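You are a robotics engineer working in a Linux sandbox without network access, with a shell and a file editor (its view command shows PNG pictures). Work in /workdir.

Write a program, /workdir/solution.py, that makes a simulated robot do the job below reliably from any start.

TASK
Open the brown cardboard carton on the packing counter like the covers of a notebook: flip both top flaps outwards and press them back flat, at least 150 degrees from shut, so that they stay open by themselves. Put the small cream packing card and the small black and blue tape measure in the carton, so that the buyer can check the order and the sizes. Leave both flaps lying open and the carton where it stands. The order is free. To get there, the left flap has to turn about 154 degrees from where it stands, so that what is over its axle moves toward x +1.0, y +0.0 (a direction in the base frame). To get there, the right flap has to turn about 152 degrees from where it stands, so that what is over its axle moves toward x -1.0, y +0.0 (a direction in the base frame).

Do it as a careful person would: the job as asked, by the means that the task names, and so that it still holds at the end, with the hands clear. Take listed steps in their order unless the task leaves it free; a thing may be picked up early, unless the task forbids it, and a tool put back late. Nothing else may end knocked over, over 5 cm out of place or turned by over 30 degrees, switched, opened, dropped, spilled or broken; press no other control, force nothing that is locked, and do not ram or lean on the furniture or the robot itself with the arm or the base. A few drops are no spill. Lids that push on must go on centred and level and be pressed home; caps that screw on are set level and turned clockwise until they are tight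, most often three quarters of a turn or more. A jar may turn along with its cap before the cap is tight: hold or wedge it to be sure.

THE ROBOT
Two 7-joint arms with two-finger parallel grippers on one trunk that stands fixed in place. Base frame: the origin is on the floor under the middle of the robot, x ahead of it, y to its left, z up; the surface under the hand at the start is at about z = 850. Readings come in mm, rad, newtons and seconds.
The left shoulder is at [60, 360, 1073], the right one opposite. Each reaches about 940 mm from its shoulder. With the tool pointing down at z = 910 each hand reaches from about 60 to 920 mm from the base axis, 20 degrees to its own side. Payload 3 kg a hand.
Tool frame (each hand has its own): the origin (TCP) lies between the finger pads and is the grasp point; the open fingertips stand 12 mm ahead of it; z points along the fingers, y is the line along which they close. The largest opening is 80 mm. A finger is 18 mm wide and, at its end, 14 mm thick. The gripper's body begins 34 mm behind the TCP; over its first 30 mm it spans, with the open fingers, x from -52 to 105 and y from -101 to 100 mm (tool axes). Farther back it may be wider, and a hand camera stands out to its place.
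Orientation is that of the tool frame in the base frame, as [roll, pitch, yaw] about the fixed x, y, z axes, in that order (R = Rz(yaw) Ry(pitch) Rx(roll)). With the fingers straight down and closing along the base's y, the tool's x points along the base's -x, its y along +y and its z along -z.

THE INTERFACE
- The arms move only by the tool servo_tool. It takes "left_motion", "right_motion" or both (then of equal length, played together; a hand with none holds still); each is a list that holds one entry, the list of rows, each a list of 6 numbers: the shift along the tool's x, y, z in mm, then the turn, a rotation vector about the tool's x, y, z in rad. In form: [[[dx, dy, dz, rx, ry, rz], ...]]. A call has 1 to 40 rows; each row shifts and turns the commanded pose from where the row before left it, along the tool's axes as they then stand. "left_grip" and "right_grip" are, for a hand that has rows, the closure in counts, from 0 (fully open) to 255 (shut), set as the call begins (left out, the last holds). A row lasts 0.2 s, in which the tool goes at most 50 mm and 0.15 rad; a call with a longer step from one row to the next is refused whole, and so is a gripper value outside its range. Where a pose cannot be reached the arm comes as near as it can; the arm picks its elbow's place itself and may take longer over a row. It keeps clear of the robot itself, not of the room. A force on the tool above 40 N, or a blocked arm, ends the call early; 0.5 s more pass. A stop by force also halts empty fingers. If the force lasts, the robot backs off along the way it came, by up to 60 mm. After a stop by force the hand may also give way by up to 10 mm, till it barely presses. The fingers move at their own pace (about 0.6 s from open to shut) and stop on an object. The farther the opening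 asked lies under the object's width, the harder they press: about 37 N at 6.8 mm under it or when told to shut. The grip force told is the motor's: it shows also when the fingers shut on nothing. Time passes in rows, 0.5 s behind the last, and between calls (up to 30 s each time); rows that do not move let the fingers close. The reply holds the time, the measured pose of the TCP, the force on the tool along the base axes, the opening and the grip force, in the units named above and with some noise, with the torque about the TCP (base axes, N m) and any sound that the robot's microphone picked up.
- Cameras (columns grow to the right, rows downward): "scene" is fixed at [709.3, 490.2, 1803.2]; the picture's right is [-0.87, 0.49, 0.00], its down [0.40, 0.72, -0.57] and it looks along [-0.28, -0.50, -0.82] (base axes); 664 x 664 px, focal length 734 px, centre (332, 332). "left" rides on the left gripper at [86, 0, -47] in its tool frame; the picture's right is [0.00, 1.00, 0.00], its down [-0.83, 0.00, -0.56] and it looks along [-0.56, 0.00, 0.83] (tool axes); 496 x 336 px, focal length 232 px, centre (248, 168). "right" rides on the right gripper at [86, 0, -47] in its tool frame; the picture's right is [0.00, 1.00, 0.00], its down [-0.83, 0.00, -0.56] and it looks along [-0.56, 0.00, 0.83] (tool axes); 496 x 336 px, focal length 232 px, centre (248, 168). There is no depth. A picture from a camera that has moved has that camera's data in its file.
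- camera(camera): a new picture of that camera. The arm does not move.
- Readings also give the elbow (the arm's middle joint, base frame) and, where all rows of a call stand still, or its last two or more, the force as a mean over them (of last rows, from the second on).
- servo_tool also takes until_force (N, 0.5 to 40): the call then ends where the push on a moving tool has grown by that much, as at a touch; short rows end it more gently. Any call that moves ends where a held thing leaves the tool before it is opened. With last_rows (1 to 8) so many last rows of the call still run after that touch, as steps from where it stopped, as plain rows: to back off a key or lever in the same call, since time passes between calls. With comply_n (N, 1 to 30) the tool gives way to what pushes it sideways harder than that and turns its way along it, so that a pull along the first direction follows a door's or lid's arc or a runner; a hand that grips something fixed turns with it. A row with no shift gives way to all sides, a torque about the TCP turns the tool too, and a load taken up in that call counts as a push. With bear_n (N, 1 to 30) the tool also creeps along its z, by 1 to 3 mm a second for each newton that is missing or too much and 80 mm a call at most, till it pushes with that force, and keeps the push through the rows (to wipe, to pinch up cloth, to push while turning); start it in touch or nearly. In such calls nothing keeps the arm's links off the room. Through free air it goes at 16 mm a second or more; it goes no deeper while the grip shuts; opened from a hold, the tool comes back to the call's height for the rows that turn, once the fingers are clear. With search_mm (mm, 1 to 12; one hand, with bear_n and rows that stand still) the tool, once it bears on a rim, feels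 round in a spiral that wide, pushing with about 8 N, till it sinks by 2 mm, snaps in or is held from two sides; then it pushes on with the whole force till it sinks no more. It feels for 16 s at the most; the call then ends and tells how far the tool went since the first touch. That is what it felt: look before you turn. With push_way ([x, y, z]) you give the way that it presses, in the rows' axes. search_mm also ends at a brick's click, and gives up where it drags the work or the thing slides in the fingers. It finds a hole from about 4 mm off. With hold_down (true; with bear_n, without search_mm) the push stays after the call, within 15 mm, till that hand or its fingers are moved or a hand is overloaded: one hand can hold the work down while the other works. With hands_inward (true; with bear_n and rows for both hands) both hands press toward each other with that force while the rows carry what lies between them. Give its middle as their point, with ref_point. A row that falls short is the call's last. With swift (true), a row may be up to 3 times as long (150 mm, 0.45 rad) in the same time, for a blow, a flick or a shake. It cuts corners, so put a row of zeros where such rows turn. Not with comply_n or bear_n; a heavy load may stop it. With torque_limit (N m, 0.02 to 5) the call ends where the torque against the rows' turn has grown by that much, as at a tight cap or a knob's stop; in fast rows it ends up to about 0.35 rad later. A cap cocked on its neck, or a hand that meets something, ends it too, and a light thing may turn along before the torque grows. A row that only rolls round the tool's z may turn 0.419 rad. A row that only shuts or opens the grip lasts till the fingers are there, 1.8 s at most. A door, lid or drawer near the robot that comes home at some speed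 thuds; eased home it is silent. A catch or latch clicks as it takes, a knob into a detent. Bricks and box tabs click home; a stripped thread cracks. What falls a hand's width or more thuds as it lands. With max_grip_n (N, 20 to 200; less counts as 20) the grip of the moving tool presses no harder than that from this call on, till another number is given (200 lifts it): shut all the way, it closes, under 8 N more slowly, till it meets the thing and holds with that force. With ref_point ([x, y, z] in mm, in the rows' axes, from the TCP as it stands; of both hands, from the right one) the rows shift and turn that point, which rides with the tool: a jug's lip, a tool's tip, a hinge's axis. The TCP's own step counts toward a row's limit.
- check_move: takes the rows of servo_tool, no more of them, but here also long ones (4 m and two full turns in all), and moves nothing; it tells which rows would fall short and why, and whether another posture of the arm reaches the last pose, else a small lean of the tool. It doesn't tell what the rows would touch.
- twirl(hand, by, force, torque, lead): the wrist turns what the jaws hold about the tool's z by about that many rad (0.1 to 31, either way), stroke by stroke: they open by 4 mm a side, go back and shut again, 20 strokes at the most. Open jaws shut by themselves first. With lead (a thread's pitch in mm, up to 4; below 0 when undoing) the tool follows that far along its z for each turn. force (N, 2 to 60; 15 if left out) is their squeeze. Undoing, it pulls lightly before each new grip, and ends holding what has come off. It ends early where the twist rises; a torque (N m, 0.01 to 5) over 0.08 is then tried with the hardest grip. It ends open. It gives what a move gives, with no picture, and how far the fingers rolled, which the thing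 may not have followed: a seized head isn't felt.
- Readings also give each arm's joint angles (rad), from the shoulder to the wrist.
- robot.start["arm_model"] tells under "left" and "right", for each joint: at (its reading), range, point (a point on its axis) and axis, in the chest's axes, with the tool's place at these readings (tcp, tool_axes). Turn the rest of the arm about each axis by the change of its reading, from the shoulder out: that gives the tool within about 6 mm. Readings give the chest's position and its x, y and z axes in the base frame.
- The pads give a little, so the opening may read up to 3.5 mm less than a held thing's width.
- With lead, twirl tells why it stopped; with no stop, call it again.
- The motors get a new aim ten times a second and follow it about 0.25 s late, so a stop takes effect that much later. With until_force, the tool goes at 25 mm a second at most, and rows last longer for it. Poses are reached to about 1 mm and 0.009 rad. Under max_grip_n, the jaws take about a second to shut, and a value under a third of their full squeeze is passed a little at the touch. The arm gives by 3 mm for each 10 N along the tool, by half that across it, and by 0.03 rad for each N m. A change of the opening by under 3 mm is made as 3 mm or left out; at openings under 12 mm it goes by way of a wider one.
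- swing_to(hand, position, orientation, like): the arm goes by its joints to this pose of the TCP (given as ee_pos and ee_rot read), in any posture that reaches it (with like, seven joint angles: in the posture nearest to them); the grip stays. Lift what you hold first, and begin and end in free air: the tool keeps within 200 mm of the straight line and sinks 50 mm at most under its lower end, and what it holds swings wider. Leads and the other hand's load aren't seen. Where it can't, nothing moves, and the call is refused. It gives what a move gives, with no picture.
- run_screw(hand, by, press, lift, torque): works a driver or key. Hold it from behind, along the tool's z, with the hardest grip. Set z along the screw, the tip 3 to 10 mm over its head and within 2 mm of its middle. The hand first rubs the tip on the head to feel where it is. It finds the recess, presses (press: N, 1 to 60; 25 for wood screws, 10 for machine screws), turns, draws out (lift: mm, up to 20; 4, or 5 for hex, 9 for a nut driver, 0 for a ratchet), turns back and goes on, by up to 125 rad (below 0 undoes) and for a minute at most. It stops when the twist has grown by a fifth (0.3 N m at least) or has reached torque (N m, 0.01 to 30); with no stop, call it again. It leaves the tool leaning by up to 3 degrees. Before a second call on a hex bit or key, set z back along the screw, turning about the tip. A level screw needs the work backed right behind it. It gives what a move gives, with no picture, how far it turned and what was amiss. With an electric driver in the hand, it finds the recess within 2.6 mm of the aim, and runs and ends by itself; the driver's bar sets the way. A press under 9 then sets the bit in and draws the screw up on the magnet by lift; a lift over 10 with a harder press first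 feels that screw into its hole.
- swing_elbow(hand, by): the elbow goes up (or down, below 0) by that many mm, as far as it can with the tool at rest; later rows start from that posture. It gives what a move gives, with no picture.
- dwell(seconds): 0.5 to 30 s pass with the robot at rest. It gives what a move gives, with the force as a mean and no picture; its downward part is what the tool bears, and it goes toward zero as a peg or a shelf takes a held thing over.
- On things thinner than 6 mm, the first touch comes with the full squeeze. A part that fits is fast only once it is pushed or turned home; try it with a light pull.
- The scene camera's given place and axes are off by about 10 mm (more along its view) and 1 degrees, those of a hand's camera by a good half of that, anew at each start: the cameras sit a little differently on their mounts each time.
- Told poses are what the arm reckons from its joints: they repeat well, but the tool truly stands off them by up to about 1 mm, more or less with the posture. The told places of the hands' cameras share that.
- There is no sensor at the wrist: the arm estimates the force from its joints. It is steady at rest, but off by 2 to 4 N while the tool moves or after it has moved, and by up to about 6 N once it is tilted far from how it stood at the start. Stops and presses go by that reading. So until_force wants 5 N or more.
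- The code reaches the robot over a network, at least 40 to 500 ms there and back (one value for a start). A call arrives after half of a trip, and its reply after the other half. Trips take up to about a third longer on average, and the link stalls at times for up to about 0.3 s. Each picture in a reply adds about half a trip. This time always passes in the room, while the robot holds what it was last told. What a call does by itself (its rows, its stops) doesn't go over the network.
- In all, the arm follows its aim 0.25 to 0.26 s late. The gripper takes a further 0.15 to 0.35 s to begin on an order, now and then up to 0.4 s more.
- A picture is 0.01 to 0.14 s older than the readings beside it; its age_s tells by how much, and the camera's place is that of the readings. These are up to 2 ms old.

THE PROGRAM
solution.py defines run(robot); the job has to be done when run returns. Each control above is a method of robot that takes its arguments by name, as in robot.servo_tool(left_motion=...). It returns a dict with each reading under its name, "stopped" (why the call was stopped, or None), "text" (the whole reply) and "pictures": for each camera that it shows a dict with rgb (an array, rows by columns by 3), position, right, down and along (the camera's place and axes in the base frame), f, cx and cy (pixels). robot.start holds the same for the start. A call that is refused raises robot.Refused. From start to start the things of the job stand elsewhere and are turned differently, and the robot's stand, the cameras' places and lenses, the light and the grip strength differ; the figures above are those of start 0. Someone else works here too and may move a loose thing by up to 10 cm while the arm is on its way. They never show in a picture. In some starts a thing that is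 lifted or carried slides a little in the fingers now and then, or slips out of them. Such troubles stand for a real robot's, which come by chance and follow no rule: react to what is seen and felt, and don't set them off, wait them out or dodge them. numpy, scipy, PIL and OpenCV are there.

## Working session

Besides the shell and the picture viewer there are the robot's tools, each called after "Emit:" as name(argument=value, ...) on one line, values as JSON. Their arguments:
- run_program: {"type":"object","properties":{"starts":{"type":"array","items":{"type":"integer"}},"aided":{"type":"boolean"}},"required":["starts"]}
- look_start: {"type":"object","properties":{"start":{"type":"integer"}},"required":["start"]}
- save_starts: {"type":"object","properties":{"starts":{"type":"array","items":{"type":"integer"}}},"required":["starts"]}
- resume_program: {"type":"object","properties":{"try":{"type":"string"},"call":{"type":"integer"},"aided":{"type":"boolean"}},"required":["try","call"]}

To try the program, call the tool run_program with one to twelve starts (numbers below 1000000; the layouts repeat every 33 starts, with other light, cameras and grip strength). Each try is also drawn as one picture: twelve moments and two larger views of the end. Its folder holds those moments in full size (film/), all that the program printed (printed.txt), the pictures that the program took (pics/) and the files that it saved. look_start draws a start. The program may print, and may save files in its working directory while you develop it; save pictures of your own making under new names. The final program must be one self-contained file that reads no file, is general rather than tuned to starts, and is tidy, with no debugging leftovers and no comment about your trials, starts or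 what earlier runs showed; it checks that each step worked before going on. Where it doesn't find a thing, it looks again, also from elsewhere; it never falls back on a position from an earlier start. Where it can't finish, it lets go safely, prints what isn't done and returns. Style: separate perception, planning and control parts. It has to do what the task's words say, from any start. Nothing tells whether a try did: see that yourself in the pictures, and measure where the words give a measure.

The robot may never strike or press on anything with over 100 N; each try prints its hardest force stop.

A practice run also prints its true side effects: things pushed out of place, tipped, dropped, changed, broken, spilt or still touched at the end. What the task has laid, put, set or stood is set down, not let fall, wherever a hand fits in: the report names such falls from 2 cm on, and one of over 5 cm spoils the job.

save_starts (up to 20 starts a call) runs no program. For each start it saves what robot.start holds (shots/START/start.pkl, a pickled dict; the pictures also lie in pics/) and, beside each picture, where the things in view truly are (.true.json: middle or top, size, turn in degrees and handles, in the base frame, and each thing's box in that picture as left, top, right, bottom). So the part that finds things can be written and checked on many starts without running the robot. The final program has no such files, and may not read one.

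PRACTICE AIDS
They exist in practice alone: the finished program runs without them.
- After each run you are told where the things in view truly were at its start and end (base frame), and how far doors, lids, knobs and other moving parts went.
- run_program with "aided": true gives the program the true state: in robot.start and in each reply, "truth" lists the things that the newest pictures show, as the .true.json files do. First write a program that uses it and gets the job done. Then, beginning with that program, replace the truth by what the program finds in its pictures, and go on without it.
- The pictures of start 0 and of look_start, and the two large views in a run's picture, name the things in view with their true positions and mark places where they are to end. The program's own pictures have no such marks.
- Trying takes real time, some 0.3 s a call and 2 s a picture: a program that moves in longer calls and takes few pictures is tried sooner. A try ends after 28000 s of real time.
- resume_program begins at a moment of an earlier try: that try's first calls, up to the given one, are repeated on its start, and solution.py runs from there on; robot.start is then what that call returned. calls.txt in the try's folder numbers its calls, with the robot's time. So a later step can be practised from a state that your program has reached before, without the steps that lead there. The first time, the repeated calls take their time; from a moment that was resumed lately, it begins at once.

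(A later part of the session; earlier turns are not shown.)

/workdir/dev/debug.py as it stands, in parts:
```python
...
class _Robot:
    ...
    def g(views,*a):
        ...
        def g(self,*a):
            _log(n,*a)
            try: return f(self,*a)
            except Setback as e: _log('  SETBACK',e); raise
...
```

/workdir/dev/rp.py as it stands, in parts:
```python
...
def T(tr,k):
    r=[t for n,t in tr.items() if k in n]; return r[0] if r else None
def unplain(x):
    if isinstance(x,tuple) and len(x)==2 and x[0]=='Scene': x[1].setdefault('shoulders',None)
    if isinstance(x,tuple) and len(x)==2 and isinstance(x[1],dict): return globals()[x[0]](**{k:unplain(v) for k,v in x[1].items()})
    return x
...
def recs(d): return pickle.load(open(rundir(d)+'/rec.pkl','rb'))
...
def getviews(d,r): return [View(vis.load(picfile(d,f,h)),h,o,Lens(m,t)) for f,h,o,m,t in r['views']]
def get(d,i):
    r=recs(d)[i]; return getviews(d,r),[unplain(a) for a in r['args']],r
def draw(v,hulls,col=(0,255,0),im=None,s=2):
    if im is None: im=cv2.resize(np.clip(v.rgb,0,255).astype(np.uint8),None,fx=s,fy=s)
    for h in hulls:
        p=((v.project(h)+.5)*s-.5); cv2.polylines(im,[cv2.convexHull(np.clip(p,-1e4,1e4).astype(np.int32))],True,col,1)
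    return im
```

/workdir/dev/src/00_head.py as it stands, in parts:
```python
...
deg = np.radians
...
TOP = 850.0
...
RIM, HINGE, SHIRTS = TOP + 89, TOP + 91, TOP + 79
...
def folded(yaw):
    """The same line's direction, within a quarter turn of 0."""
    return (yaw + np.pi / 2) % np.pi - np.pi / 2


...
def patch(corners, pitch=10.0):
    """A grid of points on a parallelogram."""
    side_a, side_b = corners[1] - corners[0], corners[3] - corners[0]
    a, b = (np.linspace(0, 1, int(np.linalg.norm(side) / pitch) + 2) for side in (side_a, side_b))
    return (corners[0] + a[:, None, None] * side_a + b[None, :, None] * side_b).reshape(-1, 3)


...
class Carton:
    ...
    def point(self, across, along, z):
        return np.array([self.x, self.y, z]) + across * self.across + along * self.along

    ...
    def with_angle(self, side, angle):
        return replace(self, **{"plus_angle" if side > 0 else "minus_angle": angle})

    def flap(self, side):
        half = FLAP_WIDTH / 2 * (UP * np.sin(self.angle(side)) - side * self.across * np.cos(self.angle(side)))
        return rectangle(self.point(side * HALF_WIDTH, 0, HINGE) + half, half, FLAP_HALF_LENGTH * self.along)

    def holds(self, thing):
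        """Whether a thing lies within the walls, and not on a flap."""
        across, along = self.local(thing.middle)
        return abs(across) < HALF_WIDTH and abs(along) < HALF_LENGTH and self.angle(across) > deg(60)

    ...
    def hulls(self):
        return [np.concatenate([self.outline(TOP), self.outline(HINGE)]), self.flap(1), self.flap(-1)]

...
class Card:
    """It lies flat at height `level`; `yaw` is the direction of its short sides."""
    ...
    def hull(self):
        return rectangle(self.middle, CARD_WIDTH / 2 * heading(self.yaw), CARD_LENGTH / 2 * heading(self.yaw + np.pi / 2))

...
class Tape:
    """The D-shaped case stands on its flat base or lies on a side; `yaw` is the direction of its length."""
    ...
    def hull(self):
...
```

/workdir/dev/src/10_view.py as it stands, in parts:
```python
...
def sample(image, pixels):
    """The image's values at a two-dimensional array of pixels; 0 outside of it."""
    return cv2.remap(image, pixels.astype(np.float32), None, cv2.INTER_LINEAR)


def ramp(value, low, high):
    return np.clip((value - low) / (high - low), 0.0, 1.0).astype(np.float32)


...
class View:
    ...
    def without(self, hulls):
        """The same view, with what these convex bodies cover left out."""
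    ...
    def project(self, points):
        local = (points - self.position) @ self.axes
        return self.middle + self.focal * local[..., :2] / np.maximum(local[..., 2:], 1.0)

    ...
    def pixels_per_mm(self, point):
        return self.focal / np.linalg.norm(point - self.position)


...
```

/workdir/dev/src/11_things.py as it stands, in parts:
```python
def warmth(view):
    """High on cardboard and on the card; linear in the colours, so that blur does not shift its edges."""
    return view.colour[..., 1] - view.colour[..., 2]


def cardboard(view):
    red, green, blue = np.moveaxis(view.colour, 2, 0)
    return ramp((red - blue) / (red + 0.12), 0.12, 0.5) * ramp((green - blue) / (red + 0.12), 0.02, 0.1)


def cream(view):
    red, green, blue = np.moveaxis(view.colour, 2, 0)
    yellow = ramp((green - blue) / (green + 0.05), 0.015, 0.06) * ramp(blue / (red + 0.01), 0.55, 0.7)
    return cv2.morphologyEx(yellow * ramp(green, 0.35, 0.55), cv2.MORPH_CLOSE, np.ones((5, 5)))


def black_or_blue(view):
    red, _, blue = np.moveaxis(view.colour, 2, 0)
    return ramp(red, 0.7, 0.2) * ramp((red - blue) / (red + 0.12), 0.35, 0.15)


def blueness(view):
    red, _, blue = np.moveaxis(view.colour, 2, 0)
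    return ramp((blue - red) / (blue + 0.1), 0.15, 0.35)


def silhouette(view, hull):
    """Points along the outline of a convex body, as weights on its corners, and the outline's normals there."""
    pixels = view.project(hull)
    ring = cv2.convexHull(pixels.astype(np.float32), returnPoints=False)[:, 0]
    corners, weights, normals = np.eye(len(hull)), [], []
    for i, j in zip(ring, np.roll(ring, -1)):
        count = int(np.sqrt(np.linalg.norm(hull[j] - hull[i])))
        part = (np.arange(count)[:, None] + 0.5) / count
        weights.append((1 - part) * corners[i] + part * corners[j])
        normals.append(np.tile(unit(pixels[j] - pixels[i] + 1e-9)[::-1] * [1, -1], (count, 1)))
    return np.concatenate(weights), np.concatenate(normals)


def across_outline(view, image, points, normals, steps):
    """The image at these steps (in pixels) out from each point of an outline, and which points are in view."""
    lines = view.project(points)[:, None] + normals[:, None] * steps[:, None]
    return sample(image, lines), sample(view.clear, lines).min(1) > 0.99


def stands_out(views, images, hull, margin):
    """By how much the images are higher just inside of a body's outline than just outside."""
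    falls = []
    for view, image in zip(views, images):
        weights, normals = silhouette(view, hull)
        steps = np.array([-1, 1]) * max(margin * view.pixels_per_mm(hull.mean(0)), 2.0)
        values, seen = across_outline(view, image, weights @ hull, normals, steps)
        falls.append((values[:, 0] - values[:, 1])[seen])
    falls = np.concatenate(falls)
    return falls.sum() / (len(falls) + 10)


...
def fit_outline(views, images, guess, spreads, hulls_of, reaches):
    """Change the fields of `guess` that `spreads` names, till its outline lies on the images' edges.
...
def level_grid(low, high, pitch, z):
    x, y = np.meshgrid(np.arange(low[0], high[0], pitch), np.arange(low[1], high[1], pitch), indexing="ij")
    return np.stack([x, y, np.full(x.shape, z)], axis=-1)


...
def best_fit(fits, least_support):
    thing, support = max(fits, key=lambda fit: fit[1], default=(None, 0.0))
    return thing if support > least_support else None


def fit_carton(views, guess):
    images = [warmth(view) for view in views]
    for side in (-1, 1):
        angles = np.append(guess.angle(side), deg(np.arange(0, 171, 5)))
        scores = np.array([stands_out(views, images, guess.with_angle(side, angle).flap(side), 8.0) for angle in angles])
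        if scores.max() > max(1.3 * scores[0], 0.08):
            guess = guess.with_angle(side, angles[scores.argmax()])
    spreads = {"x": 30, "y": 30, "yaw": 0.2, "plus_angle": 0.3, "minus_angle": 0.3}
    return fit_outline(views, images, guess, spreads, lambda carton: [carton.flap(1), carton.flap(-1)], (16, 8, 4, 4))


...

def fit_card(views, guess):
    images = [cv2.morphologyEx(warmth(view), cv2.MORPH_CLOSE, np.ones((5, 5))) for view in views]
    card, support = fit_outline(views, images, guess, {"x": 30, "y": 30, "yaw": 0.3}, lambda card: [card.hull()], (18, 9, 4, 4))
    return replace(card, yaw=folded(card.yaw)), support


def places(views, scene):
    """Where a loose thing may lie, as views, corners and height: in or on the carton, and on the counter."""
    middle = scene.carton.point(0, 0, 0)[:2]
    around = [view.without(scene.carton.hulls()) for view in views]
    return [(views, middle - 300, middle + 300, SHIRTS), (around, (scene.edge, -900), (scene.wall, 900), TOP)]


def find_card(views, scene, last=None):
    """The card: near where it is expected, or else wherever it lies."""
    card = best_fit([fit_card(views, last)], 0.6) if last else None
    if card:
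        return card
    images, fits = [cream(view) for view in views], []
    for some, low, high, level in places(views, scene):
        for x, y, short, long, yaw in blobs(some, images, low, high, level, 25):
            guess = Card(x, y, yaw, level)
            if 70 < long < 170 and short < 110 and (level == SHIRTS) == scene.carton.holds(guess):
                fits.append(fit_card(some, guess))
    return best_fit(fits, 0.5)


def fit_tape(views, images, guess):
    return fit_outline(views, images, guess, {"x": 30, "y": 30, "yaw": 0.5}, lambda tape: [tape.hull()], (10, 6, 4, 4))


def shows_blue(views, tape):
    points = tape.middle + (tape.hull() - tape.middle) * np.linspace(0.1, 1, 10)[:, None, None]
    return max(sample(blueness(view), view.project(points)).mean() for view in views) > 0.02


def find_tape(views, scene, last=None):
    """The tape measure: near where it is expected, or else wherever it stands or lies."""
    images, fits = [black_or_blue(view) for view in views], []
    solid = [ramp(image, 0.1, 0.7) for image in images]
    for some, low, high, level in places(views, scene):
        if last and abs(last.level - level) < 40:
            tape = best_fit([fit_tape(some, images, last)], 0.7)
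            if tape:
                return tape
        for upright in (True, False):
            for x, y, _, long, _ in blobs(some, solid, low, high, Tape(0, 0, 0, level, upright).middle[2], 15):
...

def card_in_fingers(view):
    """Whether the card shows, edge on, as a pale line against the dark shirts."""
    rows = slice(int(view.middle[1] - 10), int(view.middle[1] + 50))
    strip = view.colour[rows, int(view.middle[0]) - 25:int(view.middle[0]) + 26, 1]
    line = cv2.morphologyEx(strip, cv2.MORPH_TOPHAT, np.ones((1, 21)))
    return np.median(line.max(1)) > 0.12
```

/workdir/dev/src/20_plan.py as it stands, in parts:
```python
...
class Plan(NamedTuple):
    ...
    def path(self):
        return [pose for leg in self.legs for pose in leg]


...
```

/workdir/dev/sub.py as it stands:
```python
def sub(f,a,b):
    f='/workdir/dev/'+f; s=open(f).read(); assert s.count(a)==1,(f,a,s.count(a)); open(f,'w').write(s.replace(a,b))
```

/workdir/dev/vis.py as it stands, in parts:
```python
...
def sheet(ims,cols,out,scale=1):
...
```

```bash
cd /workdir; sed -n '45,68p' runs/020_start4/log.txt | cut -c1-150; cd dev;  cat > t6.py <<'E'
exec(open('/workdir/dev/rp.py').read())
ims=[]
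for d,i in [('020_start4',9),('020_start4',14),('020_start4',18),('020_start4',19),('020_start4',20),('020_start4',24)]:
    v,a,r=get(d,i); ims.append(draw(v[0],[a[1].hull()],s=1))
vis.sheet(ims,3,'a.png')
E
python3 t6.py
```

```text
    [14] find_tape 1 [347.  211.  883.5] 17 True err [ 3.   1.   0.5 -0.5] 0.1s
      #52  91.2 l 3 [346.7 210.1 896. ] F [-1.9, -0.1, 1.5] w 32.2 q [-0.  -0.4  0.6  2.9  0.4  0.6  0.4] ez 1391.1 
      #53  93.2 l 6 [345.5 209.3 971. ] F [1.7, 1.6, -3.3] w 32.2 q [ 0.  -0.6  0.5  2.9  0.4  0.9  0.4] ez 1369.1 
    plan left [ 597.3  160.9 1020. ] z [0.0, 0.0, -1.0] cost 96 room 40 open 54 0.9s
      #55  94.9 l 18 [ 345.2  209.4 1042.6] F [0.7, 0.0, -0.2] w 0.0 q [-0.  -0.8  0.5  2.8  0.4  1.1  0.4] ez 1349.1 stopped in row 4 (left hand): th
      #56  96.9 l 3 [ 345.5  209.3 1042.5] F [0.0, 1.6, 0.5] w 53.5 q [-0.  -0.8  0.5  2.8  0.4  1.1  0.4] ez 1349.9 
  SETBACK stopped in row 4 (left hand): the held thing left the tool; the commanded pose is now the measured one
      #58 100.8 l 14 [ 451.8  355.7 1294.5] F [-0.2, 0.2, 0.3] w 53.5 q [ 0.1 -0.4 -0.1  1.9  0.   1.7 -0.9] ez 1394.0 
      #59 102.7 l 3 [ 452.3  356.4 1294.7] F [0.5, -0.6, 0.4] w 0.0 q [ 0.1 -0.4 -0.1  1.9  0.   1.7 -0.9] ez 1394.0 
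take_stock
    [15] find_carton 2 [536.9  59.5  -2.6 165.5   1.4] err [ 1.9 -0.5  0.4] true 166.5 -0.0 0.1s
    [16] find_tape 2 [365.3 197.1 866. ] 192 False err [ 0.3  2.1  0.  -3.5] 0.3s
    [17] find_card 2 [ 408.9 -417.3  850.5] -0  err [-1.1  2.7  0.5 -0.1] 0.0s
put_tape
    plan right [340.1 192.  937.5] z [0.34, 0.07, -0.94] cost 46 room 24 open 80 1.1s
      #63 109.6 r 18 [340.1 191.1 937.5] F [-0.4, 0.6, -0.5] w 80.1 q [ 0.8  0.3  0.4  2.1 -0.7  0.7  1.4] ez 1346.9 
    [18] find_tape 1 [348.  129.6 866. ] 196 False err [ 1.  -0.4  0.   0. ] 0.1s
    plan right [348.  129.6 942. ] z [-0.0, -0.0, -1.0] cost 23 room 15 open 80 0.7s
      #66 112.5 r 6 [348.1 129.7 941.7] F [0.2, -0.6, -0.1] w 80.1 q [ 0.5  0.3  0.5  2.1 -0.2  0.8  0.9] ez 1360.1 
    [19] find_tape 1 [348.3 131.3 866. ] 203 False err [1.3 1.3 0.  6.8] 0.0s
    plan right [348.3 131.3 942. ] z [-0.0, -0.0, -1.0] cost 21 room 10 open 80 0.6s
      #69 114.4 r 1 [348.1 131.6 941.9] F [-3.0, -0.2, -0.9] w 80.1 q [ 0.5  0.3  0.5  2.1 -0.2  0.8  0.8] ez 1360.1 
      #70 118.2 r 5 [347.3 130.9 866.7] F [-1.4, 1.0, -2.0] w 80.1 q [ 0.6  0.4  0.5  2.1 -0.3  0.7  0.8] ez 1333.0 
    [20] find_tape 1 None 0.1s
```

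View /workdir/dev/a.png

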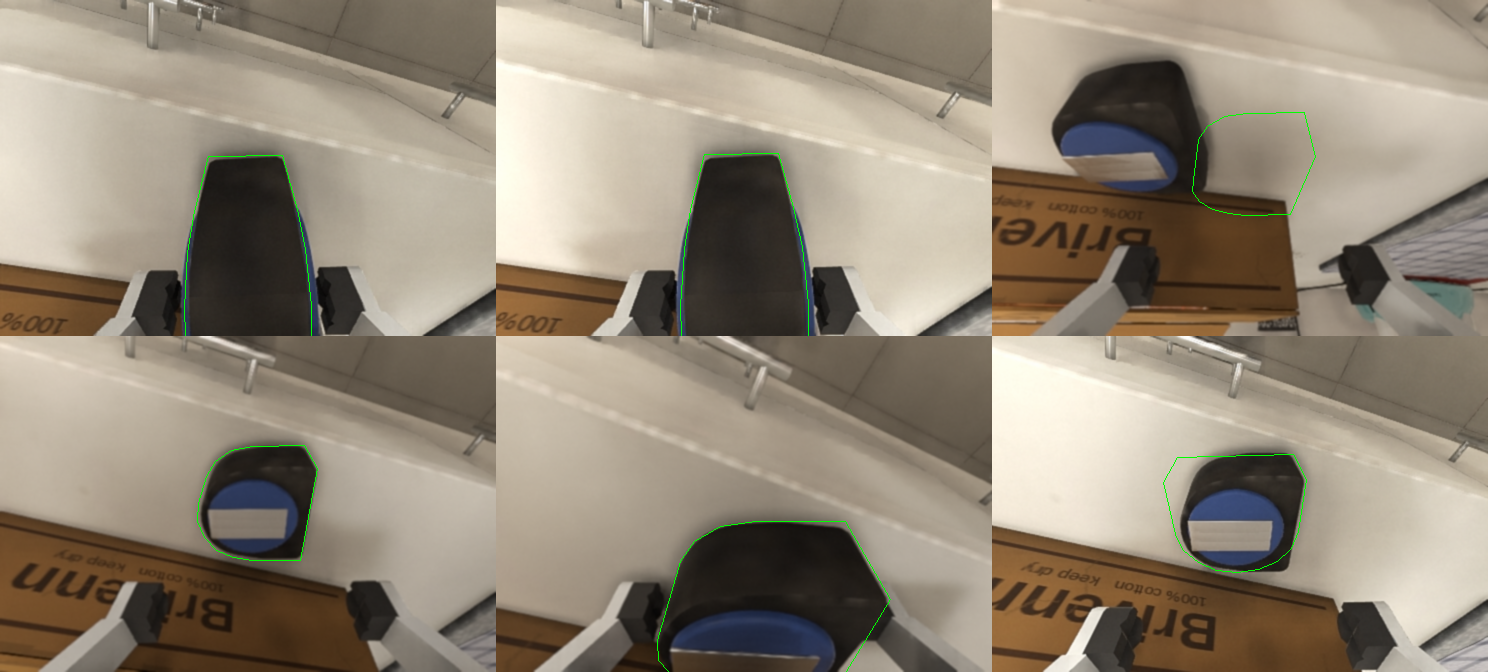

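```bash
cd /workdir/dev; cat > t7.py <<'E'
# replay all recorded find_card / find_tape / find_carton calls, compare with truth
exec(open('/workdir/dev/rp.py').read())
from multiprocessing import Pool
which=sys.argv[1]; runs=sorted(sum([glob.glob('../runs/'+p+'*') for p in sys.argv[2:]],[]))
def one(d):
    out=[]
    if not os.path.exists(d+'/rec.pkl'): return out
    seen=set()
    for i,r in enumerate(recs(d)):
        if r['fn']!='find_'+which: continue
        t=T(r['truth'],{'card':'packing card','tape':'tape measure','carton':'carton'}[which])
        if not t: continue
        v=getviews(d,r); a=[unplain(x) for x in r['args']]
        key=(len(v),tuple(np.round(v[0].position/8)),tuple(np.round(np.array(t['centre'])/5)),a[-1] is None if a else 0)
        if key in seen: continue
        seen.add(key)
        x=globals()[r['fn']](v,*a)
        if x is None: e=None
        elif which=='carton': e=np.array([x.x-t['centre'][0],x.y-t['centre'][1],0,np.degrees(folded(x.yaw-deg(t['yaw'])))])
        else: e=np.array([*(x.middle-t['centre']),np.degrees(folded(x.yaw-deg(t['yaw']+90*(which=='card'))))])
        out.append((d.split('/')[-1],i,len(v),round(min(np.linalg.norm(w.position-t['centre']) for w in v)),t['centre'],e,r['res'] is None))
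    return out
with Pool(4) as p: res=sum(p.map(one,runs),[])
lim={'card':(3,3),'tape':(5,10),'carton':(4,2)}[which]; bad=0
for o in res:
    e=o[5]
    if e is None or np.abs(e[:3]).max()>lim[0] or abs(e[3])>lim[1]: print(*o); bad+=1
print(len(res),'calls',bad,'bad', 'old None',sum(o[6] for o in res))
E
nproc; time python3 t7.py card 017 018 020; time python3 t7.py tape 017 018 020
```

```text
2
018_start2 15 1 206 [410.0, -370.0, 850.0] [-3.1  0.4  0.5  0.1] False
018_start2 18 2 506 [463.0, -437.0, 850.0] [-3.3  2.4  0.5 -0.7] False
018_start2 20 1 215 [463.0, -437.0, 850.0] [-3.2  1.2  0.5  0.3] False
018_start2 21 1 220 [333.0, -454.0, 850.0] [-3.6  1.3  0.5  0.2] False
018_start2 22 1 214 [333.0, -454.0, 850.0] [-3.3  1.3  0.5  0.1] False
018_start2 23 1 213 [307.0, -458.0, 850.0] [-3.9  0.8  0.5 -0.1] False
018_start2 24 1 191 [307.0, -458.0, 850.0] [-0.7  4.   0.5  0.2] False
020_start1 22 1 103 [310.0, -239.0, 850.0] None True
020_start1 25 2 494 [310.0, -239.0, 850.0] None True
020_start1 28 8 494 [310.0, -239.0, 850.0] None True
020_start1 31 8 480 [310.0, -239.0, 850.0] None True
020_start1 34 2 493 [310.0, -239.0, 850.0] None True
020_start19 41 1 101 [474.0, -263.0, 850.0] None True
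020_start19 46 1 102 [474.0, -263.0, 850.0] None True
020_start4 7 2 504 [410.0, -420.0, 850.0] [-1.4  3.3  0.5 -0.1] False
020_start4 12 2 504 [410.0, -420.0, 850.0] [-1.4  3.6  0.5 -0.3] False
135 calls 16 bad old None 7
017_start23 5 2 573 [807.0, 304.0, 883.0] None True
017_start29 9 2 576 [626.0, 298.0, 866.0] [-9.4  0.4 17.5  9.5] False
017_start29 11 1 178 [626.0, 298.0, 866.0] [-2.3  2.3  0.  85.5] False
018_start2 9 2 499 [578.0, 158.0, 961.0] [-3.6  5.6  1.5 -5.5] False
018_start2 13 2 498 [577.0, 158.0, 961.0] [-4.6  5.6  1.5 -6.5] False
018_start2 27 2 499 [578.0, 157.0, 961.0] [-3.3  5.   1.5 -6.4] False
018_start8 13 2 556 [552.0, 89.0, 961.0] None True
020_start19 14 1 95 [519.0, 441.0, 883.0] None True
020_start19 24 1 95 [519.0, 441.0, 883.0] None True
020_start19 33 1 114 [519.0, 441.0, 883.0] None True
020_start2 34 1 104 [469.0, 274.0, 883.0] None True
020_start2 39 1 104 [469.0, 274.0, 883.0] None True
020_start2 41 2 488 [469.0, 274.0, 883.0] [  3.9  -6.9 -17.  -64.9] False
020_start2 45 1 104 [469.0, 274.0, 883.0] None True
020_start2 49 1 135 [469.0, 274.0, 883.0] [ -3.4   6.7 -17.   24.3] False
020_start2 54 2 487 [469.0, 274.0, 883.0] [  0.8  -4.4 -17.    7.3] False
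020_start2 63 2 487 [469.0, 274.0, 883.0] [  0.3  -5.2 -17.    8.9] False
020_start23 9 1 107 [807.0, 304.0, 883.0] None True
020_start23 14 1 108 [807.0, 304.0, 883.0] None True
020_start25 35 1 108 [812.0, 323.0, 883.0] None True
020_start4 9 1 100 [344.0, 210.0, 883.0] None True
020_start4 20 1 101 [347.0, 130.0, 866.0] None True
020_start4 22 2 558 [347.0, 130.0, 866.0] [  1.6   0.2   0.  -88.6] False
020_start4 24 1 145 [347.0, 130.0, 866.0] None True
020_start4 26 2 557 [347.0, 130.0, 866.0] [  1.3   0.1   0.  -88.9] False
020_start6 11 2 530 [514.0, 49.0, 962.0] None True
020_start6 19 2 470 [514.0, 49.0, 962.0] [ 3.4  3.7  0.5 11.6] False
020_start6 24 2 470 [514.0, 49.0, 962.0] None True
020_start6 34 2 470 [514.0, 49.0, 962.0] None True
144 calls 29 bad old None 17
real	0m22.428s
user	0m39.119s
sys	0m2.071s

real	0m44.986s
user	1m25.314s
sys	0m2.046s
```

```bash
cd /workdir/dev; cat > t6.py <<'E'
exec(open('/workdir/dev/rp.py').read())
ims=[]
def crop(v,im,P,w=45,s=3.3):
    c=v.project(np.array(P,float)); M=np.array([[s,0,-(c[0]-w)*s],[0,s,-(c[1]-w)*s]])
    return cv2.warpAffine(im,M,(int(2*w*s),int(2*w*s)),flags=cv2.INTER_CUBIC)
for d,i in [('020_start2',41),('020_start6',11),('018_start8',13),('017_start23',5),('020_start4',22)]:
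    v,a,r=get(d,i); t=T(r['truth'],'tape measure')
    for x in v:
        ims.append(crop(x,np.clip(x.rgb,0,255).astype(np.uint8),t['centre'])); 
for d,i in [('020_start2',41),('020_start6',11),('018_start8',13),('017_start23',5),('020_start4',22)]:
    v,a,r=get(d,i); t=T(r['truth'],'tape measure')
    for x in v:
        ims.append(crop(x,(black_or_blue(x)*255).astype(np.uint8),t['centre'])); 
ims=[ims[k] for k in (0,2,4,6,8,10,12,14,16,18,1,3,5,7,9,11,13,15,17,19)]
vis.sheet(ims,5,'a.png')
E
python3 t6.py
```

```text
(no output)
```

View /workdir/dev/a.png

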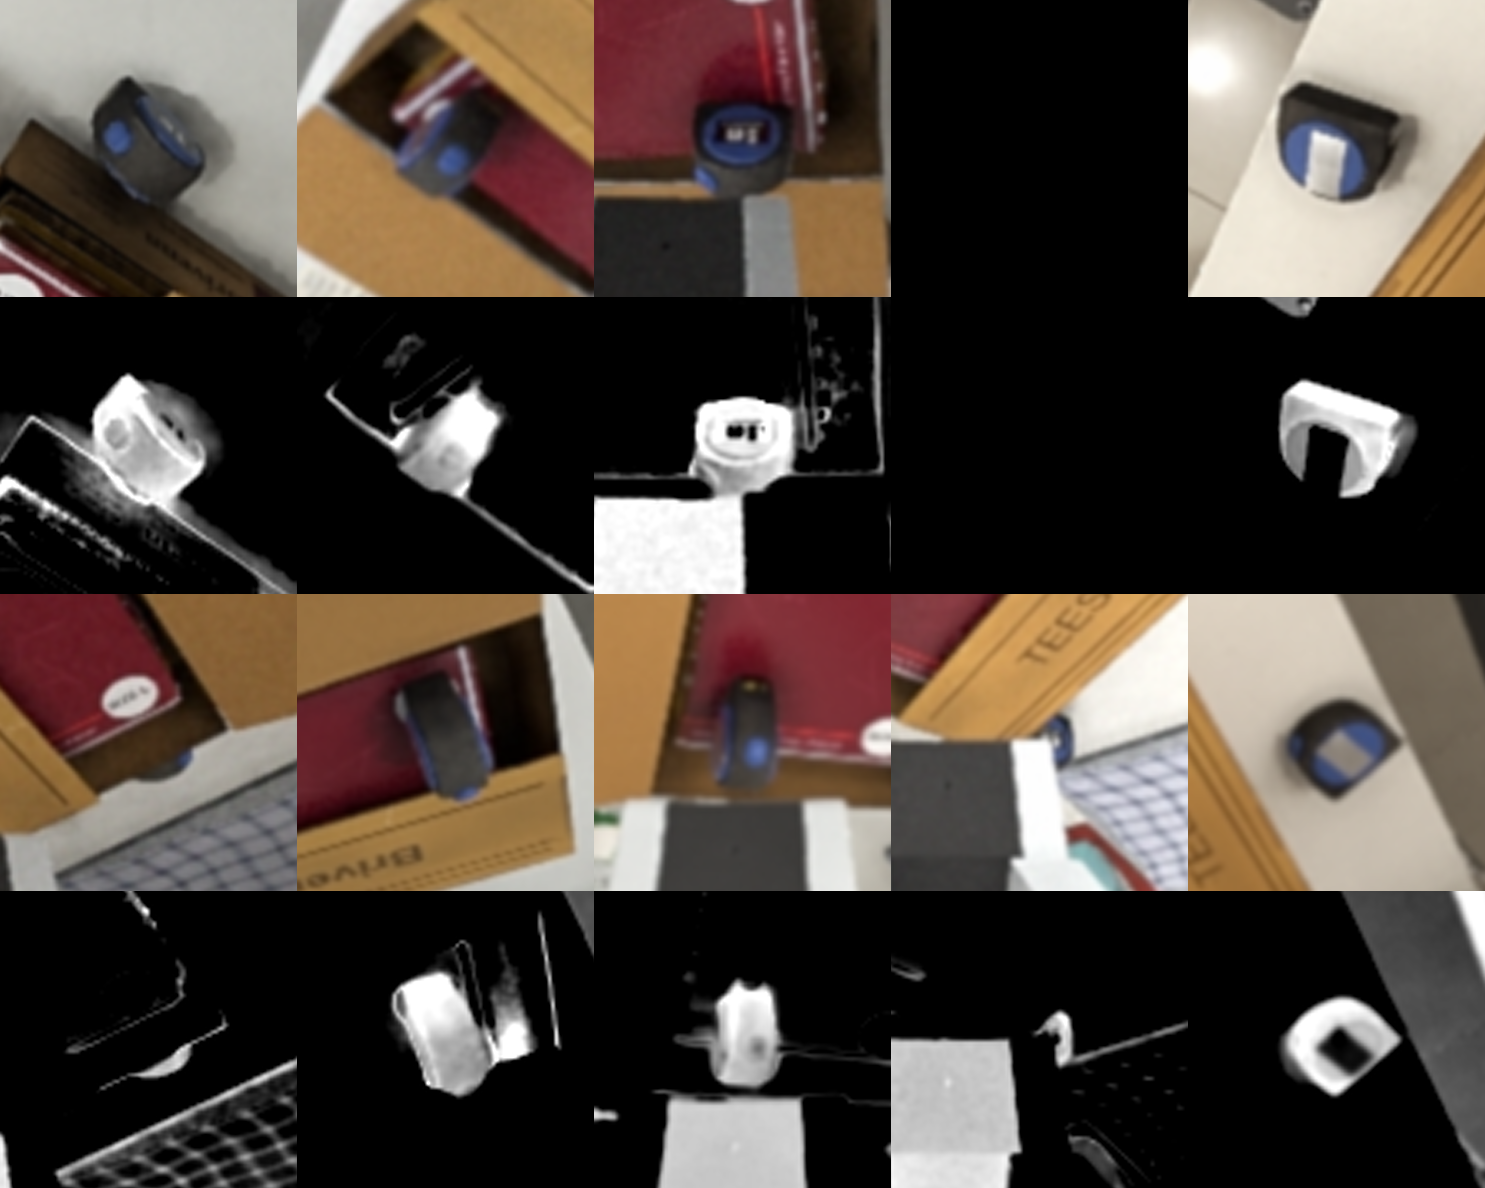

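```bash
cd /workdir/dev; cat > t6.py <<'E'
exec(open('/workdir/dev/rp.py').read())
_f=fit_tape
def fit_tape(v,im,g):
    r=_f(v,im,g); print('   fit',g.middle,round(np.degrees(g.yaw)),g.upright,'->',r[0].middle,round(np.degrees(r[0].yaw)),'%.2f'%r[1],'so %.2f'%stands_out(v,im,r[0].hull(),5.0)); return r
_b=blobs
def blobs(*a):
    r=_b(*a); print('   blobs',a[4],np.array(r).round().tolist()); return r
for d,i in [('020_start2',41),('020_start6',11),('018_start8',13),('020_start4',22),('018_start2',9)]:
    v,a,r=get(d,i); t=T(r['truth'],'tape measure'); print(d,t['centre'],t['yaw'])
    find_tape(v,*a)
E
python3 t6.py | cut -c1-220
```

```text
020_start2 [469.0, 274.0, 883.0] 171.0
   blobs 962.5 [[269.0, 55.0, 87.0, 423.0, 0.0], [455.0, 283.0, 37.0, 63.0, -1.0], [571.0, 266.0, 13.0, 21.0, 1.0], [731.0, -172.0, 19.0, 19.0, 1.0], [732.0, -82.0, 32.0, 51.0, 0.0], [730.0, -124.0, 8.0, 8.0, 1.0], [735.
   fit [454.7 282.9 962.5] 120 True -> [456.7 279.7 962.5] 127 0.38 so 0.14
   blobs 945.0 [[268.0, 56.0, 84.0, 474.0, 0.0], [440.0, 307.0, 15.0, 33.0, -2.0], [475.0, 305.0, 13.0, 13.0, 1.0], [578.0, 259.0, 13.0, 25.0, 1.0], [746.0, -165.0, 19.0, 21.0, 1.0], [748.0, -71.0, 33.0, 55.0, 0.0], [752
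   blobs 883.5 [[333.0, 405.0, 13.0, 13.0, 1.0], [481.0, -737.0, 112.0, 218.0, 0.0], [468.0, 278.0, 51.0, 78.0, -2.0], [573.0, 548.0, 11.0, 11.0, 1.0], [612.0, 537.0, 8.0, 8.0, 1.0], [613.0, 574.0, 11.0, 13.0, 1.0], [746
   fit [468.5 277.5 883.5] 0 True -> [468.5 275.4 883.5] -9 0.86 so 0.57
   blobs 866.0 [[339.0, 432.0, 13.0, 13.0, 1.0], [377.0, 432.0, 15.0, 15.0, 1.0], [485.0, -780.0, 116.0, 226.0, 0.0], [473.0, 272.0, 57.0, 81.0, -2.0], [582.0, 551.0, 11.0, 13.0, 1.0], [621.0, 542.0, 11.0, 11.0, 1.0], [6
   fit [473.  271.5 866. ] 300 False -> [472.9 267.1 866. ] 286 0.86 so 0.41
020_start6 [514.0, 49.0, 962.0] 76.0
   fit [514.6  48.7 962.5] 76 True -> [515.7  52.6 962.5] 75 0.61 so 0.40
   blobs 962.5 [[510.0, 53.0, 56.0, 99.0, -0.0], [821.0, -89.0, 54.0, 69.0, 0.0], [830.0, -171.0, 21.0, 21.0, 1.0], [832.0, -122.0, 8.0, 13.0, 1.0], [839.0, 201.0, 8.0, 17.0, -1.0]]
   fit [509.9  52.6 962.5] 120 True -> [513.3  52.  962.5] 116 0.47 so 0.30
   blobs 945.0 [[365.0, 282.0, 43.0, 64.0, -1.0], [515.0, 50.0, 50.0, 90.0, -0.0], [837.0, -73.0, 59.0, 61.0, -1.0], [847.0, -164.0, 21.0, 25.0, -1.0], [848.0, -116.0, 11.0, 19.0, 1.0], [853.0, 187.0, 11.0, 25.0, -1.0]]
   fit [514.9  49.6 945. ] 200 False -> [504.1  48.5 945. ] 186 0.45 so 0.29
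   blobs 883.5 [[559.0, -692.0, 71.0, 72.0, 1.0], [652.0, -821.0, 50.0, 60.0, 0.0], [718.0, 618.0, 8.0, 8.0, 1.0], [739.0, 615.0, 8.0, 17.0, 1.0], [847.0, -452.0, 135.0, 222.0, -2.0], [838.0, -272.0, 105.0, 138.0, -2.0],
   fit [844.2 576.  883.5] 160 True -> [849.3 581.9 883.5] 192 0.31 so 0.06
   blobs 866.0 [[564.0, -737.0, 69.0, 85.0, -1.0], [661.0, -860.0, 47.0, 69.0, 0.0], [727.0, 624.0, 8.0, 8.0, 1.0], [863.0, -455.0, 139.0, 234.0, -2.0], [754.0, 611.0, 11.0, 11.0, 1.0], [853.0, -270.0, 108.0, 144.0, -2.0
018_start8 [552.0, 89.0, 961.0] -140.0
   fit [554.3  90.2 962.5] 44 True -> [554.2  92.1 962.5] 47 0.67 so 0.42
   blobs 962.5 [[196.0, -33.0, 78.0, 231.0, 0.0], [210.0, 222.0, 103.0, 120.0, 0.0], [520.0, 50.0, 13.0, 28.0, 1.0], [542.0, 117.0, 42.0, 83.0, -1.0], [665.0, -82.0, 55.0, 74.0, -1.0], [678.0, -165.0, 13.0, 17.0, 1.0], [
   fit [542.3 116.7 962.5] 60 True -> [543.1 100.9 962.5] 83 0.47 so 0.33
   blobs 945.0 [[193.0, -48.0, 72.0, 255.0, 0.0], [207.0, 246.0, 99.0, 129.0, 0.0], [551.0, 100.0, 45.0, 89.0, -1.0], [681.0, -73.0, 57.0, 78.0, -1.0], [694.0, -159.0, 15.0, 19.0, 1.0], [703.0, 184.0, 13.0, 28.0, -1.0]]
   fit [551.1  99.9 945. ] 220 False -> [565.7  70.3 945. ] 215 0.54 so 0.37
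   blobs 883.5 [[404.0, -652.0, 15.0, 27.0, 0.0], [528.0, 579.0, 8.0, 8.0, 1.0], [591.0, 608.0, 11.0, 19.0, 1.0], [657.0, -403.0, 90.0, 199.0, -1.0], [686.0, -270.0, 102.0, 135.0, -2.0], [681.0, 567.0, 8.0, 8.0, 1.0], [7
   blobs 866.0 [[407.0, -694.0, 15.0, 27.0, 0.0], [573.0, 579.0, 8.0, 8.0, 1.0], [597.0, 621.0, 8.0, 8.0, 1.0], [673.0, -406.0, 95.0, 205.0, -1.0], [606.0, 606.0, 8.0, 8.0, 1.0], [698.0, -270.0, 108.0, 141.0, -2.0], [699
020_start4 [347.0, 130.0, 866.0] 16.0
   blobs 962.5 [[256.0, 65.0, 33.0, 396.0, -0.0], [719.0, -158.0, 39.0, 51.0, -2.0], [738.0, -209.0, 15.0, 19.0, 1.0], [800.0, 337.0, 23.0, 52.0, -1.0]]
   blobs 945.0 [[281.0, 77.0, 69.0, 426.0, 0.0], [732.0, -149.0, 39.0, 54.0, -2.0], [748.0, -203.0, 11.0, 13.0, -1.0], [765.0, 340.0, 19.0, 23.0, 1.0], [806.0, 328.0, 17.0, 21.0, 1.0]]
   fit [346.2 209.6 883.5] 15 True -> [351.7 204.3 883.5] 16 0.06 so -0.02
   blobs 883.5 [[325.0, 130.0, 27.0, 51.0, 0.0], [368.0, 141.0, 28.0, 55.0, 0.0], [452.0, -693.0, 21.0, 21.0, 1.0], [556.0, -885.0, 15.0, 15.0, 1.0], [623.0, 567.0, 8.0, 8.0, 1.0], [712.0, -447.0, 73.0, 158.0, -1.0], [74
   fit [324.6 130.5 883.5] 80 True -> [330.3 121.3 883.5] 103 0.22 so 0.13
   fit [368.2 140.6 883.5] 80 True -> [370.  134.8 883.5] 85 0.23 so 0.14
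   blobs 866.0 [[323.0, 130.0, 30.0, 69.0, 0.0], [368.0, 137.0, 32.0, 80.0, 0.0], [455.0, -736.0, 18.0, 27.0, 0.0], [734.0, -470.0, 76.0, 165.0, -1.0], [754.0, -320.0, 105.0, 141.0, -2.0], [758.0, 522.0, 20.0, 32.0, 1.0]
   fit [323.1 130.5 866. ] 40 False -> [333.7 125.8 866. ] 39 0.41 so 0.25
   fit [368.5 137.4 866. ] 300 False -> [348.6 130.2 866. ] 287 0.71 so 0.56
018_start2 [578.0, 158.0, 961.0] 178.0
   fit [576.9 155.4 962.5] 180 True -> [574.4 163.6 962.5] 173 0.83 so 0.59
```

```bash
cd /workdir/dev; cp -r src old/src_020; cat > /tmp/e.py <<'E'
import sys; sys.path.insert(0,'/workdir/dev')
from sub import sub
f='src/11_things.py'
sub(f,'''        count = int(np.sqrt(np.linalg.norm(hull[j] - hull[i])))
''','''        fewest = np.sqrt(np.linalg.norm(hull[j] - hull[i]))
        count = int(np.clip(np.linalg.norm(pixels[j] - pixels[i]) / 8, fewest, 3 * fewest))
''')
sub(f,'''def stands_out(views, images, hull, margin):
    """By how much the images are higher just inside of a body's outline than just outside."""
    falls = []
    for view, image in zip(views, images):
        weights, normals = silhouette(view, hull)
        steps = np.array([-1, 1]) * max(margin * view.pixels_per_mm(hull.mean(0)), 2.0)
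        values, seen = across_outline(view, image, weights @ hull, normals, steps)
        falls.append((values[:, 0] - values[:, 1])[seen])
    falls = np.concatenate(falls)
    return falls.sum() / (len(falls) + 10)
''','''def stands_out(views, images, hull, margin, shifts=np.zeros((1, 3))):
    """For each shift of a body: by how much the images are higher just inside of its outline than just outside."""
    total, count = 0.0, 10
    for view, image in zip(views, images):
        weights, normals = silhouette(view, hull)
        steps = np.array([-1, 1]) * max(margin * view.pixels_per_mm(hull.mean(0)), 2.0)
        points = (weights @ hull + shifts[:, None]).reshape(-1, 3)
        values, seen = across_outline(view, image, points, np.tile(normals, (len(shifts), 1)), steps)
        total = total + ((values[:, 0] - values[:, 1]) * seen).reshape(len(shifts), -1).sum(1)
        count = count + seen.reshape(len(shifts), -1).sum(1)
    return total / count
''')
sub(f,'''        scores = np.array([stands_out(views, images, guess.with_angle(side, angle).flap(side), 8.0) for angle in angles])
''','''        flaps = [guess.with_angle(side, angle).flap(side) for angle in angles]
        scores = np.concatenate([stands_out(views, images, flap, 8.0) for flap in flaps])
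''')
s=open('/workdir/dev/'+f).read()
a=s.index('def fit_card'); b=s.index('def card_in_fingers')
s=s[:a]+'''def places(views, scene):
    """Where a loose thing may lie, as views, corners and height: in or on the carton, and on the counter."""
    middle = scene.carton.point(0, 0, 0)[:2]
    around = [view.without(scene.carton.hulls()) for view in views]
    return [(views, middle - 300, middle + 300, SHIRTS), (around, (scene.edge, -900), (scene.wall, 900), TOP)]


def fit_card(views, guess):
    images = [cv2.morphologyEx(pale_warmth(view), cv2.MORPH_CLOSE, np.ones((5, 5))) for view in views]
    spreads = {"x": 30, "y": 30, "yaw": 0.3}
    card, support = fit_outline(views, images, guess, spreads, lambda card: [card.hull()], (18, 9, 4, 4))
    return replace(card, yaw=folded(card.yaw)), support


def search_card(views, scene):
    images = [cream(view) for view in views]
    for some, low, high, level in places(views, scene):
        for x, y, short, long, yaw in blobs(some, images, low, high, level, 25):
            guess = Card(x, y, yaw, level)
            if 70 < long < 170 and short < 110 and (level == SHIRTS) == scene.carton.holds(guess):
                yield fit_card(some, guess)


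def find_card(views, scene, last=None):
    """The card: near where it is expected, or else wherever it lies, even if glare hides it in most of the views."""
    return (last and best_fit([fit_card(views, last)], 0.6)
            or best_fit(search_card(views, scene), 0.5)
            or best_fit([fit for view in views for fit in search_card([view], scene)], 0.75))


def fit_tape(views, images, guess):
    return fit_outline(views, images, guess, {"x": 30, "y": 30, "yaw": 0.5}, lambda tape: [tape.hull()], (8, 5, 4, 4))


def shows_blue(views, tape):
    points = tape.middle + (tape.hull() - tape.middle) * np.linspace(0.1, 1, 10)[:, None, None]
    return max(sample(blueness(view), view.project(points)).mean() for view in views) > 0.02


def best_outline(views, images, seed):
    """The place near a seed, and the yaw, at which the tape measure's outline stands out the most."""
    shifts = level_grid((-30, -30), (31, 31), 5.0, 0.0).reshape(-1, 3)
    tapes = [replace(seed, yaw=yaw) for yaw in deg(np.arange(0, 180 if seed.upright else 360, 15))]
    scores = np.array([stands_out(views, images, tape.hull(), 5.0, shifts) for tape in tapes])
    tape, shift = np.unravel_index(scores.argmax(), scores.shape)
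    return replace(tapes[tape], x=seed.x + shifts[shift, 0], y=seed.y + shifts[shift, 1])


def find_tape(views, scene, last=None):
    """The tape measure: near where it is expected, or else wherever it stands or lies."""
    images, found = [black_or_blue(view) for view in views], []
    solid = [ramp(image, 0.1, 0.7) for image in images]
    for some, low, high, level in places(views, scene):
        seeds = []
        if last and last.level == level:
            if tape := best_fit([fit_tape(some, images, last)], 0.8):
                return tape
            seeds = [replace(last, upright=upright) for upright in (True, False)]
        for upright in (True, False):
            patches = blobs(some, solid, low, high, Tape(0, 0, 0, level, upright).middle[2], 15)
            seeds += [Tape(x, y, yaw, level, upright) for x, y, _, long, yaw in patches if 35 < long < 130]
        for seed in seeds:
            if shows_blue(some, seed):
                tape, support = fit_tape(some, images, best_outline(some, images, seed))
                found += [(tape, stands_out(some, images, tape.hull(), 4.0)[0])] * int(support > 0.5)
    return best_fit(found, 0.25)


'''+s[b:]
s=s.replace('''def cardboard(view):''','''def pale_warmth(view):
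    """High on the card; lower on a floor of the same hue."""
    return warmth(view) * ramp(view.colour[..., 1], 0.35, 0.7)


def cardboard(view):''')
open('/workdir/dev/'+f,'w').write(s)
E
python3 /tmp/e.py; sed -i 's/Pool(4)/Pool(2)/' t7.py; time python3 t7.py card 017 018 020 | grep -v 018_start2; time python3 t7.py tape 017 018 020
```

```text
020_start1 25 2 494 [310.0, -239.0, 850.0] None True
020_start1 28 8 494 [310.0, -239.0, 850.0] None True
020_start1 31 8 480 [310.0, -239.0, 850.0] None True
020_start1 34 2 493 [310.0, -239.0, 850.0] None True
020_start4 7 2 504 [410.0, -420.0, 850.0] [-1.4  3.3  0.5 -0.1] False
020_start4 12 2 504 [410.0, -420.0, 850.0] [-1.4  3.6  0.5 -0.3] False
135 calls 13 bad old None 7
017_start0 7 1 158 [413.0, 384.0, 883.0] None False
017_start23 5 2 573 [807.0, 304.0, 883.0] None True
018_start2 9 2 499 [578.0, 158.0, 961.0] [-3.6  5.6  1.5 -5.5] False
018_start2 13 2 498 [577.0, 158.0, 961.0] [-4.6  5.6  1.5 -6.4] False
020_start2 34 1 104 [469.0, 274.0, 883.0] None True
020_start2 39 1 104 [469.0, 274.0, 883.0] None True
020_start2 41 2 488 [469.0, 274.0, 883.0] [  0.4  -5.3   0.5 -12.6] False
020_start2 45 1 104 [469.0, 274.0, 883.0] None True
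020_start2 54 2 487 [469.0, 274.0, 883.0] [ -0.1  -5.3   0.5 -14.6] False
020_start6 8 1 173 [633.0, 372.0, 883.0] [  6.7  -5.5 -17.   41.3] False
020_start6 19 2 470 [514.0, 49.0, 962.0] None False
144 calls 11 bad old None 17
real	0m21.891s
user	0m36.985s
sys	0m1.424s

real	1m39.136s
user	2m50.634s
sys	0m1.955s
```

```bash
cd /workdir/dev; cat > t6.py <<'E'
exec(open('/workdir/dev/rp.py').read())
_f=fit_tape; ims=[]
def fit_tape(v,im,g):
    r=_f(v,im,g); print('   fit',g.middle,round(np.degrees(g.yaw)),g.upright,'->',r[0].middle,round(np.degrees(r[0].yaw)),'%.2f'%r[1],'so %.2f'%stands_out(v,im,r[0].hull(),4.0)[0]); return r
for d,i in [('017_start0',7),('020_start6',8),('020_start6',19)]:
    v,a,r=get(d,i); t=T(r['truth'],'tape measure'); print(d,t['centre'],t['yaw'])
    x=find_tape(v,*a)
    tt=Tape(*t['centre'][:2],deg(t['yaw']),a[1].level,True)
    ims+=[draw(v[0],[tt.hull()],s=1),(black_or_blue(v[0])*(0.5+0.5*v[0].without(a[0].carton.hulls()).clear)*255).astype(np.uint8)]
v,a,r=get('020_start1',28)
_c=fit_card
def fit_card(v,g):
    r=_c(v,g); print('  card',len(v),g.middle,r[0].middle,'%.2f'%r[1]); return r
find_card(v,*a)
for k in (1,3): ims+=[(cream(v[k])*255).astype(np.uint8)]
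card=Card(310,-239,0,TOP)
for k in (1,3): print(sample(v[k].colour,v[k].project(patch(card.hull(),40)[None])).round(2).reshape(-1,3).T.tolist(), v[k].white)
vis.sheet([ims[k] for k in (0,2,4,1,3,5,6,7)],3,'a.png')
E
python3 t6.py | cut -c1-600 | sed 's/\(\.[0-9][0-9]\)[0-9]*/\1/g'
```

```text
017_start0 [413.0, 384.0, 883.0] -16.0
   fit [414.6 385.7 883.5] 163 True -> [414.8 386.4 883.5] 166 0.79 so 0.71
   fit [444.6 380.7 866. ] 120 False -> [456.5 381.  866. ] 107 0.37 so 0.30
020_start6 [633.0, 372.0, 883.0] 65.0
   fit [621.  352.8 962.5] 90 True -> [620.8 349.6 962.5] 87 0.46 so 0.25
   fit [639.5 353.8 945. ] 270 False -> [644.3 343.3 945. ] 255 0.49 so 0.26
   fit [631.6 375.3 883.5] 72 True -> [631.6 371.6 883.5] 67 0.77 so 0.63
   fit [636.6 365.3 866. ] 105 False -> [639.7 366.5 866. ] 106 0.52 so 0.32
   fit [796.  653.5 883.5] 90 True -> [800.6 670.8 883.5] 91 0.37 so 0.23
   fit [810.2 658.2 866. ] 165 False -> [817.1 661.1 866. ] 173 0.40 so 0.21
020_start6 [514.0, 49.0, 962.0] 76.0
   fit [514.   49.9 962.5] 76 True -> [515.1  51.5 962.5] 72 0.50 so 0.40
   fit [514.   49.9 962.5] 75 True -> [515.1  51.5 962.5] 72 0.49 so 0.40
   fit [509.   64.9 945. ] 285 False -> [506.   61.9 945. ] 288 0.44 so 0.25
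   fit [513.7  49.3 962.5] 75 True -> [515.1  51.4 962.5] 72 0.49 so 0.40
   fit [507.   65.2 945. ] 285 False -> [505.6  61.6 945. ] 287 0.44 so 0.24
   fit [735.  697.3 883.5] 105 True -> [735.4 697.6 883.5] 98 0.40 so 0.12
   fit [896.2 764.5 883.5] 60 True -> [901.6 764.5 883.5] 50 0.40 so 0.32
   fit [712.2 660.5 866. ] 90 False -> [711.1 659.7 866. ] 89 0.63 so 0.19
   fit [715.3 654.  866. ] 270 False -> [719.4 661.7 866. ] 270 0.52 so 0.13
   fit [812.7 692.5 866. ] 135 False -> [814.4 691.6 866. ] 126 0.24 so 0.12
   fit [866.2 752.  866. ] 285 False -> [865.5 750.2 866. ] 287 0.40 so 0.29
  card 8 [727.9 273.  850.5] [727.9 273.  850.5] 0.00
  card 1 [723.6 274.8 850.5] [723.6 274.8 850.5] 0.00
  card 1 [ 325.9 -238.5  850.5] [ 309.8 -238.8  850.5] 0.73
  card 1 [855.2 684.3 850.5] [855.2 684.3 850.5] 0.00
  card 1 [730.9 278.5 850.5] [730.9 278.5 850.5] 0.00
[[1.12, 1.07, 1.07, 1.14, 0.68, 1.13, 1.23, 1.27, 1.22, 1.25, 1.12, 1.20, 1.24, 1.23, 1.22], [1.12, 1.04, 1.07, 1.15, 0.68, 1.13, 1.22, 1.28, 1.24, 1.26, 1.12, 1.21, 1.25, 1.25, 1.23], [1.11
[[0.83, 1.01, 0.0, 0.0, 0.0, 1.15, 1.22, 1.25, 1.05, 1.19, 1.09, 1.13, 1.12, 1.19, 1.16], [0.81, 1.00, 0.0, 0.0, 0.0, 1.13, 1.21, 1.23, 1.03, 1.19, 1.09, 1.12, 1.12, 1.19, 1.17], [0.75, 0.94, 0.0, 0.0, 0.0, 1.12, 1.13, 1.16
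```

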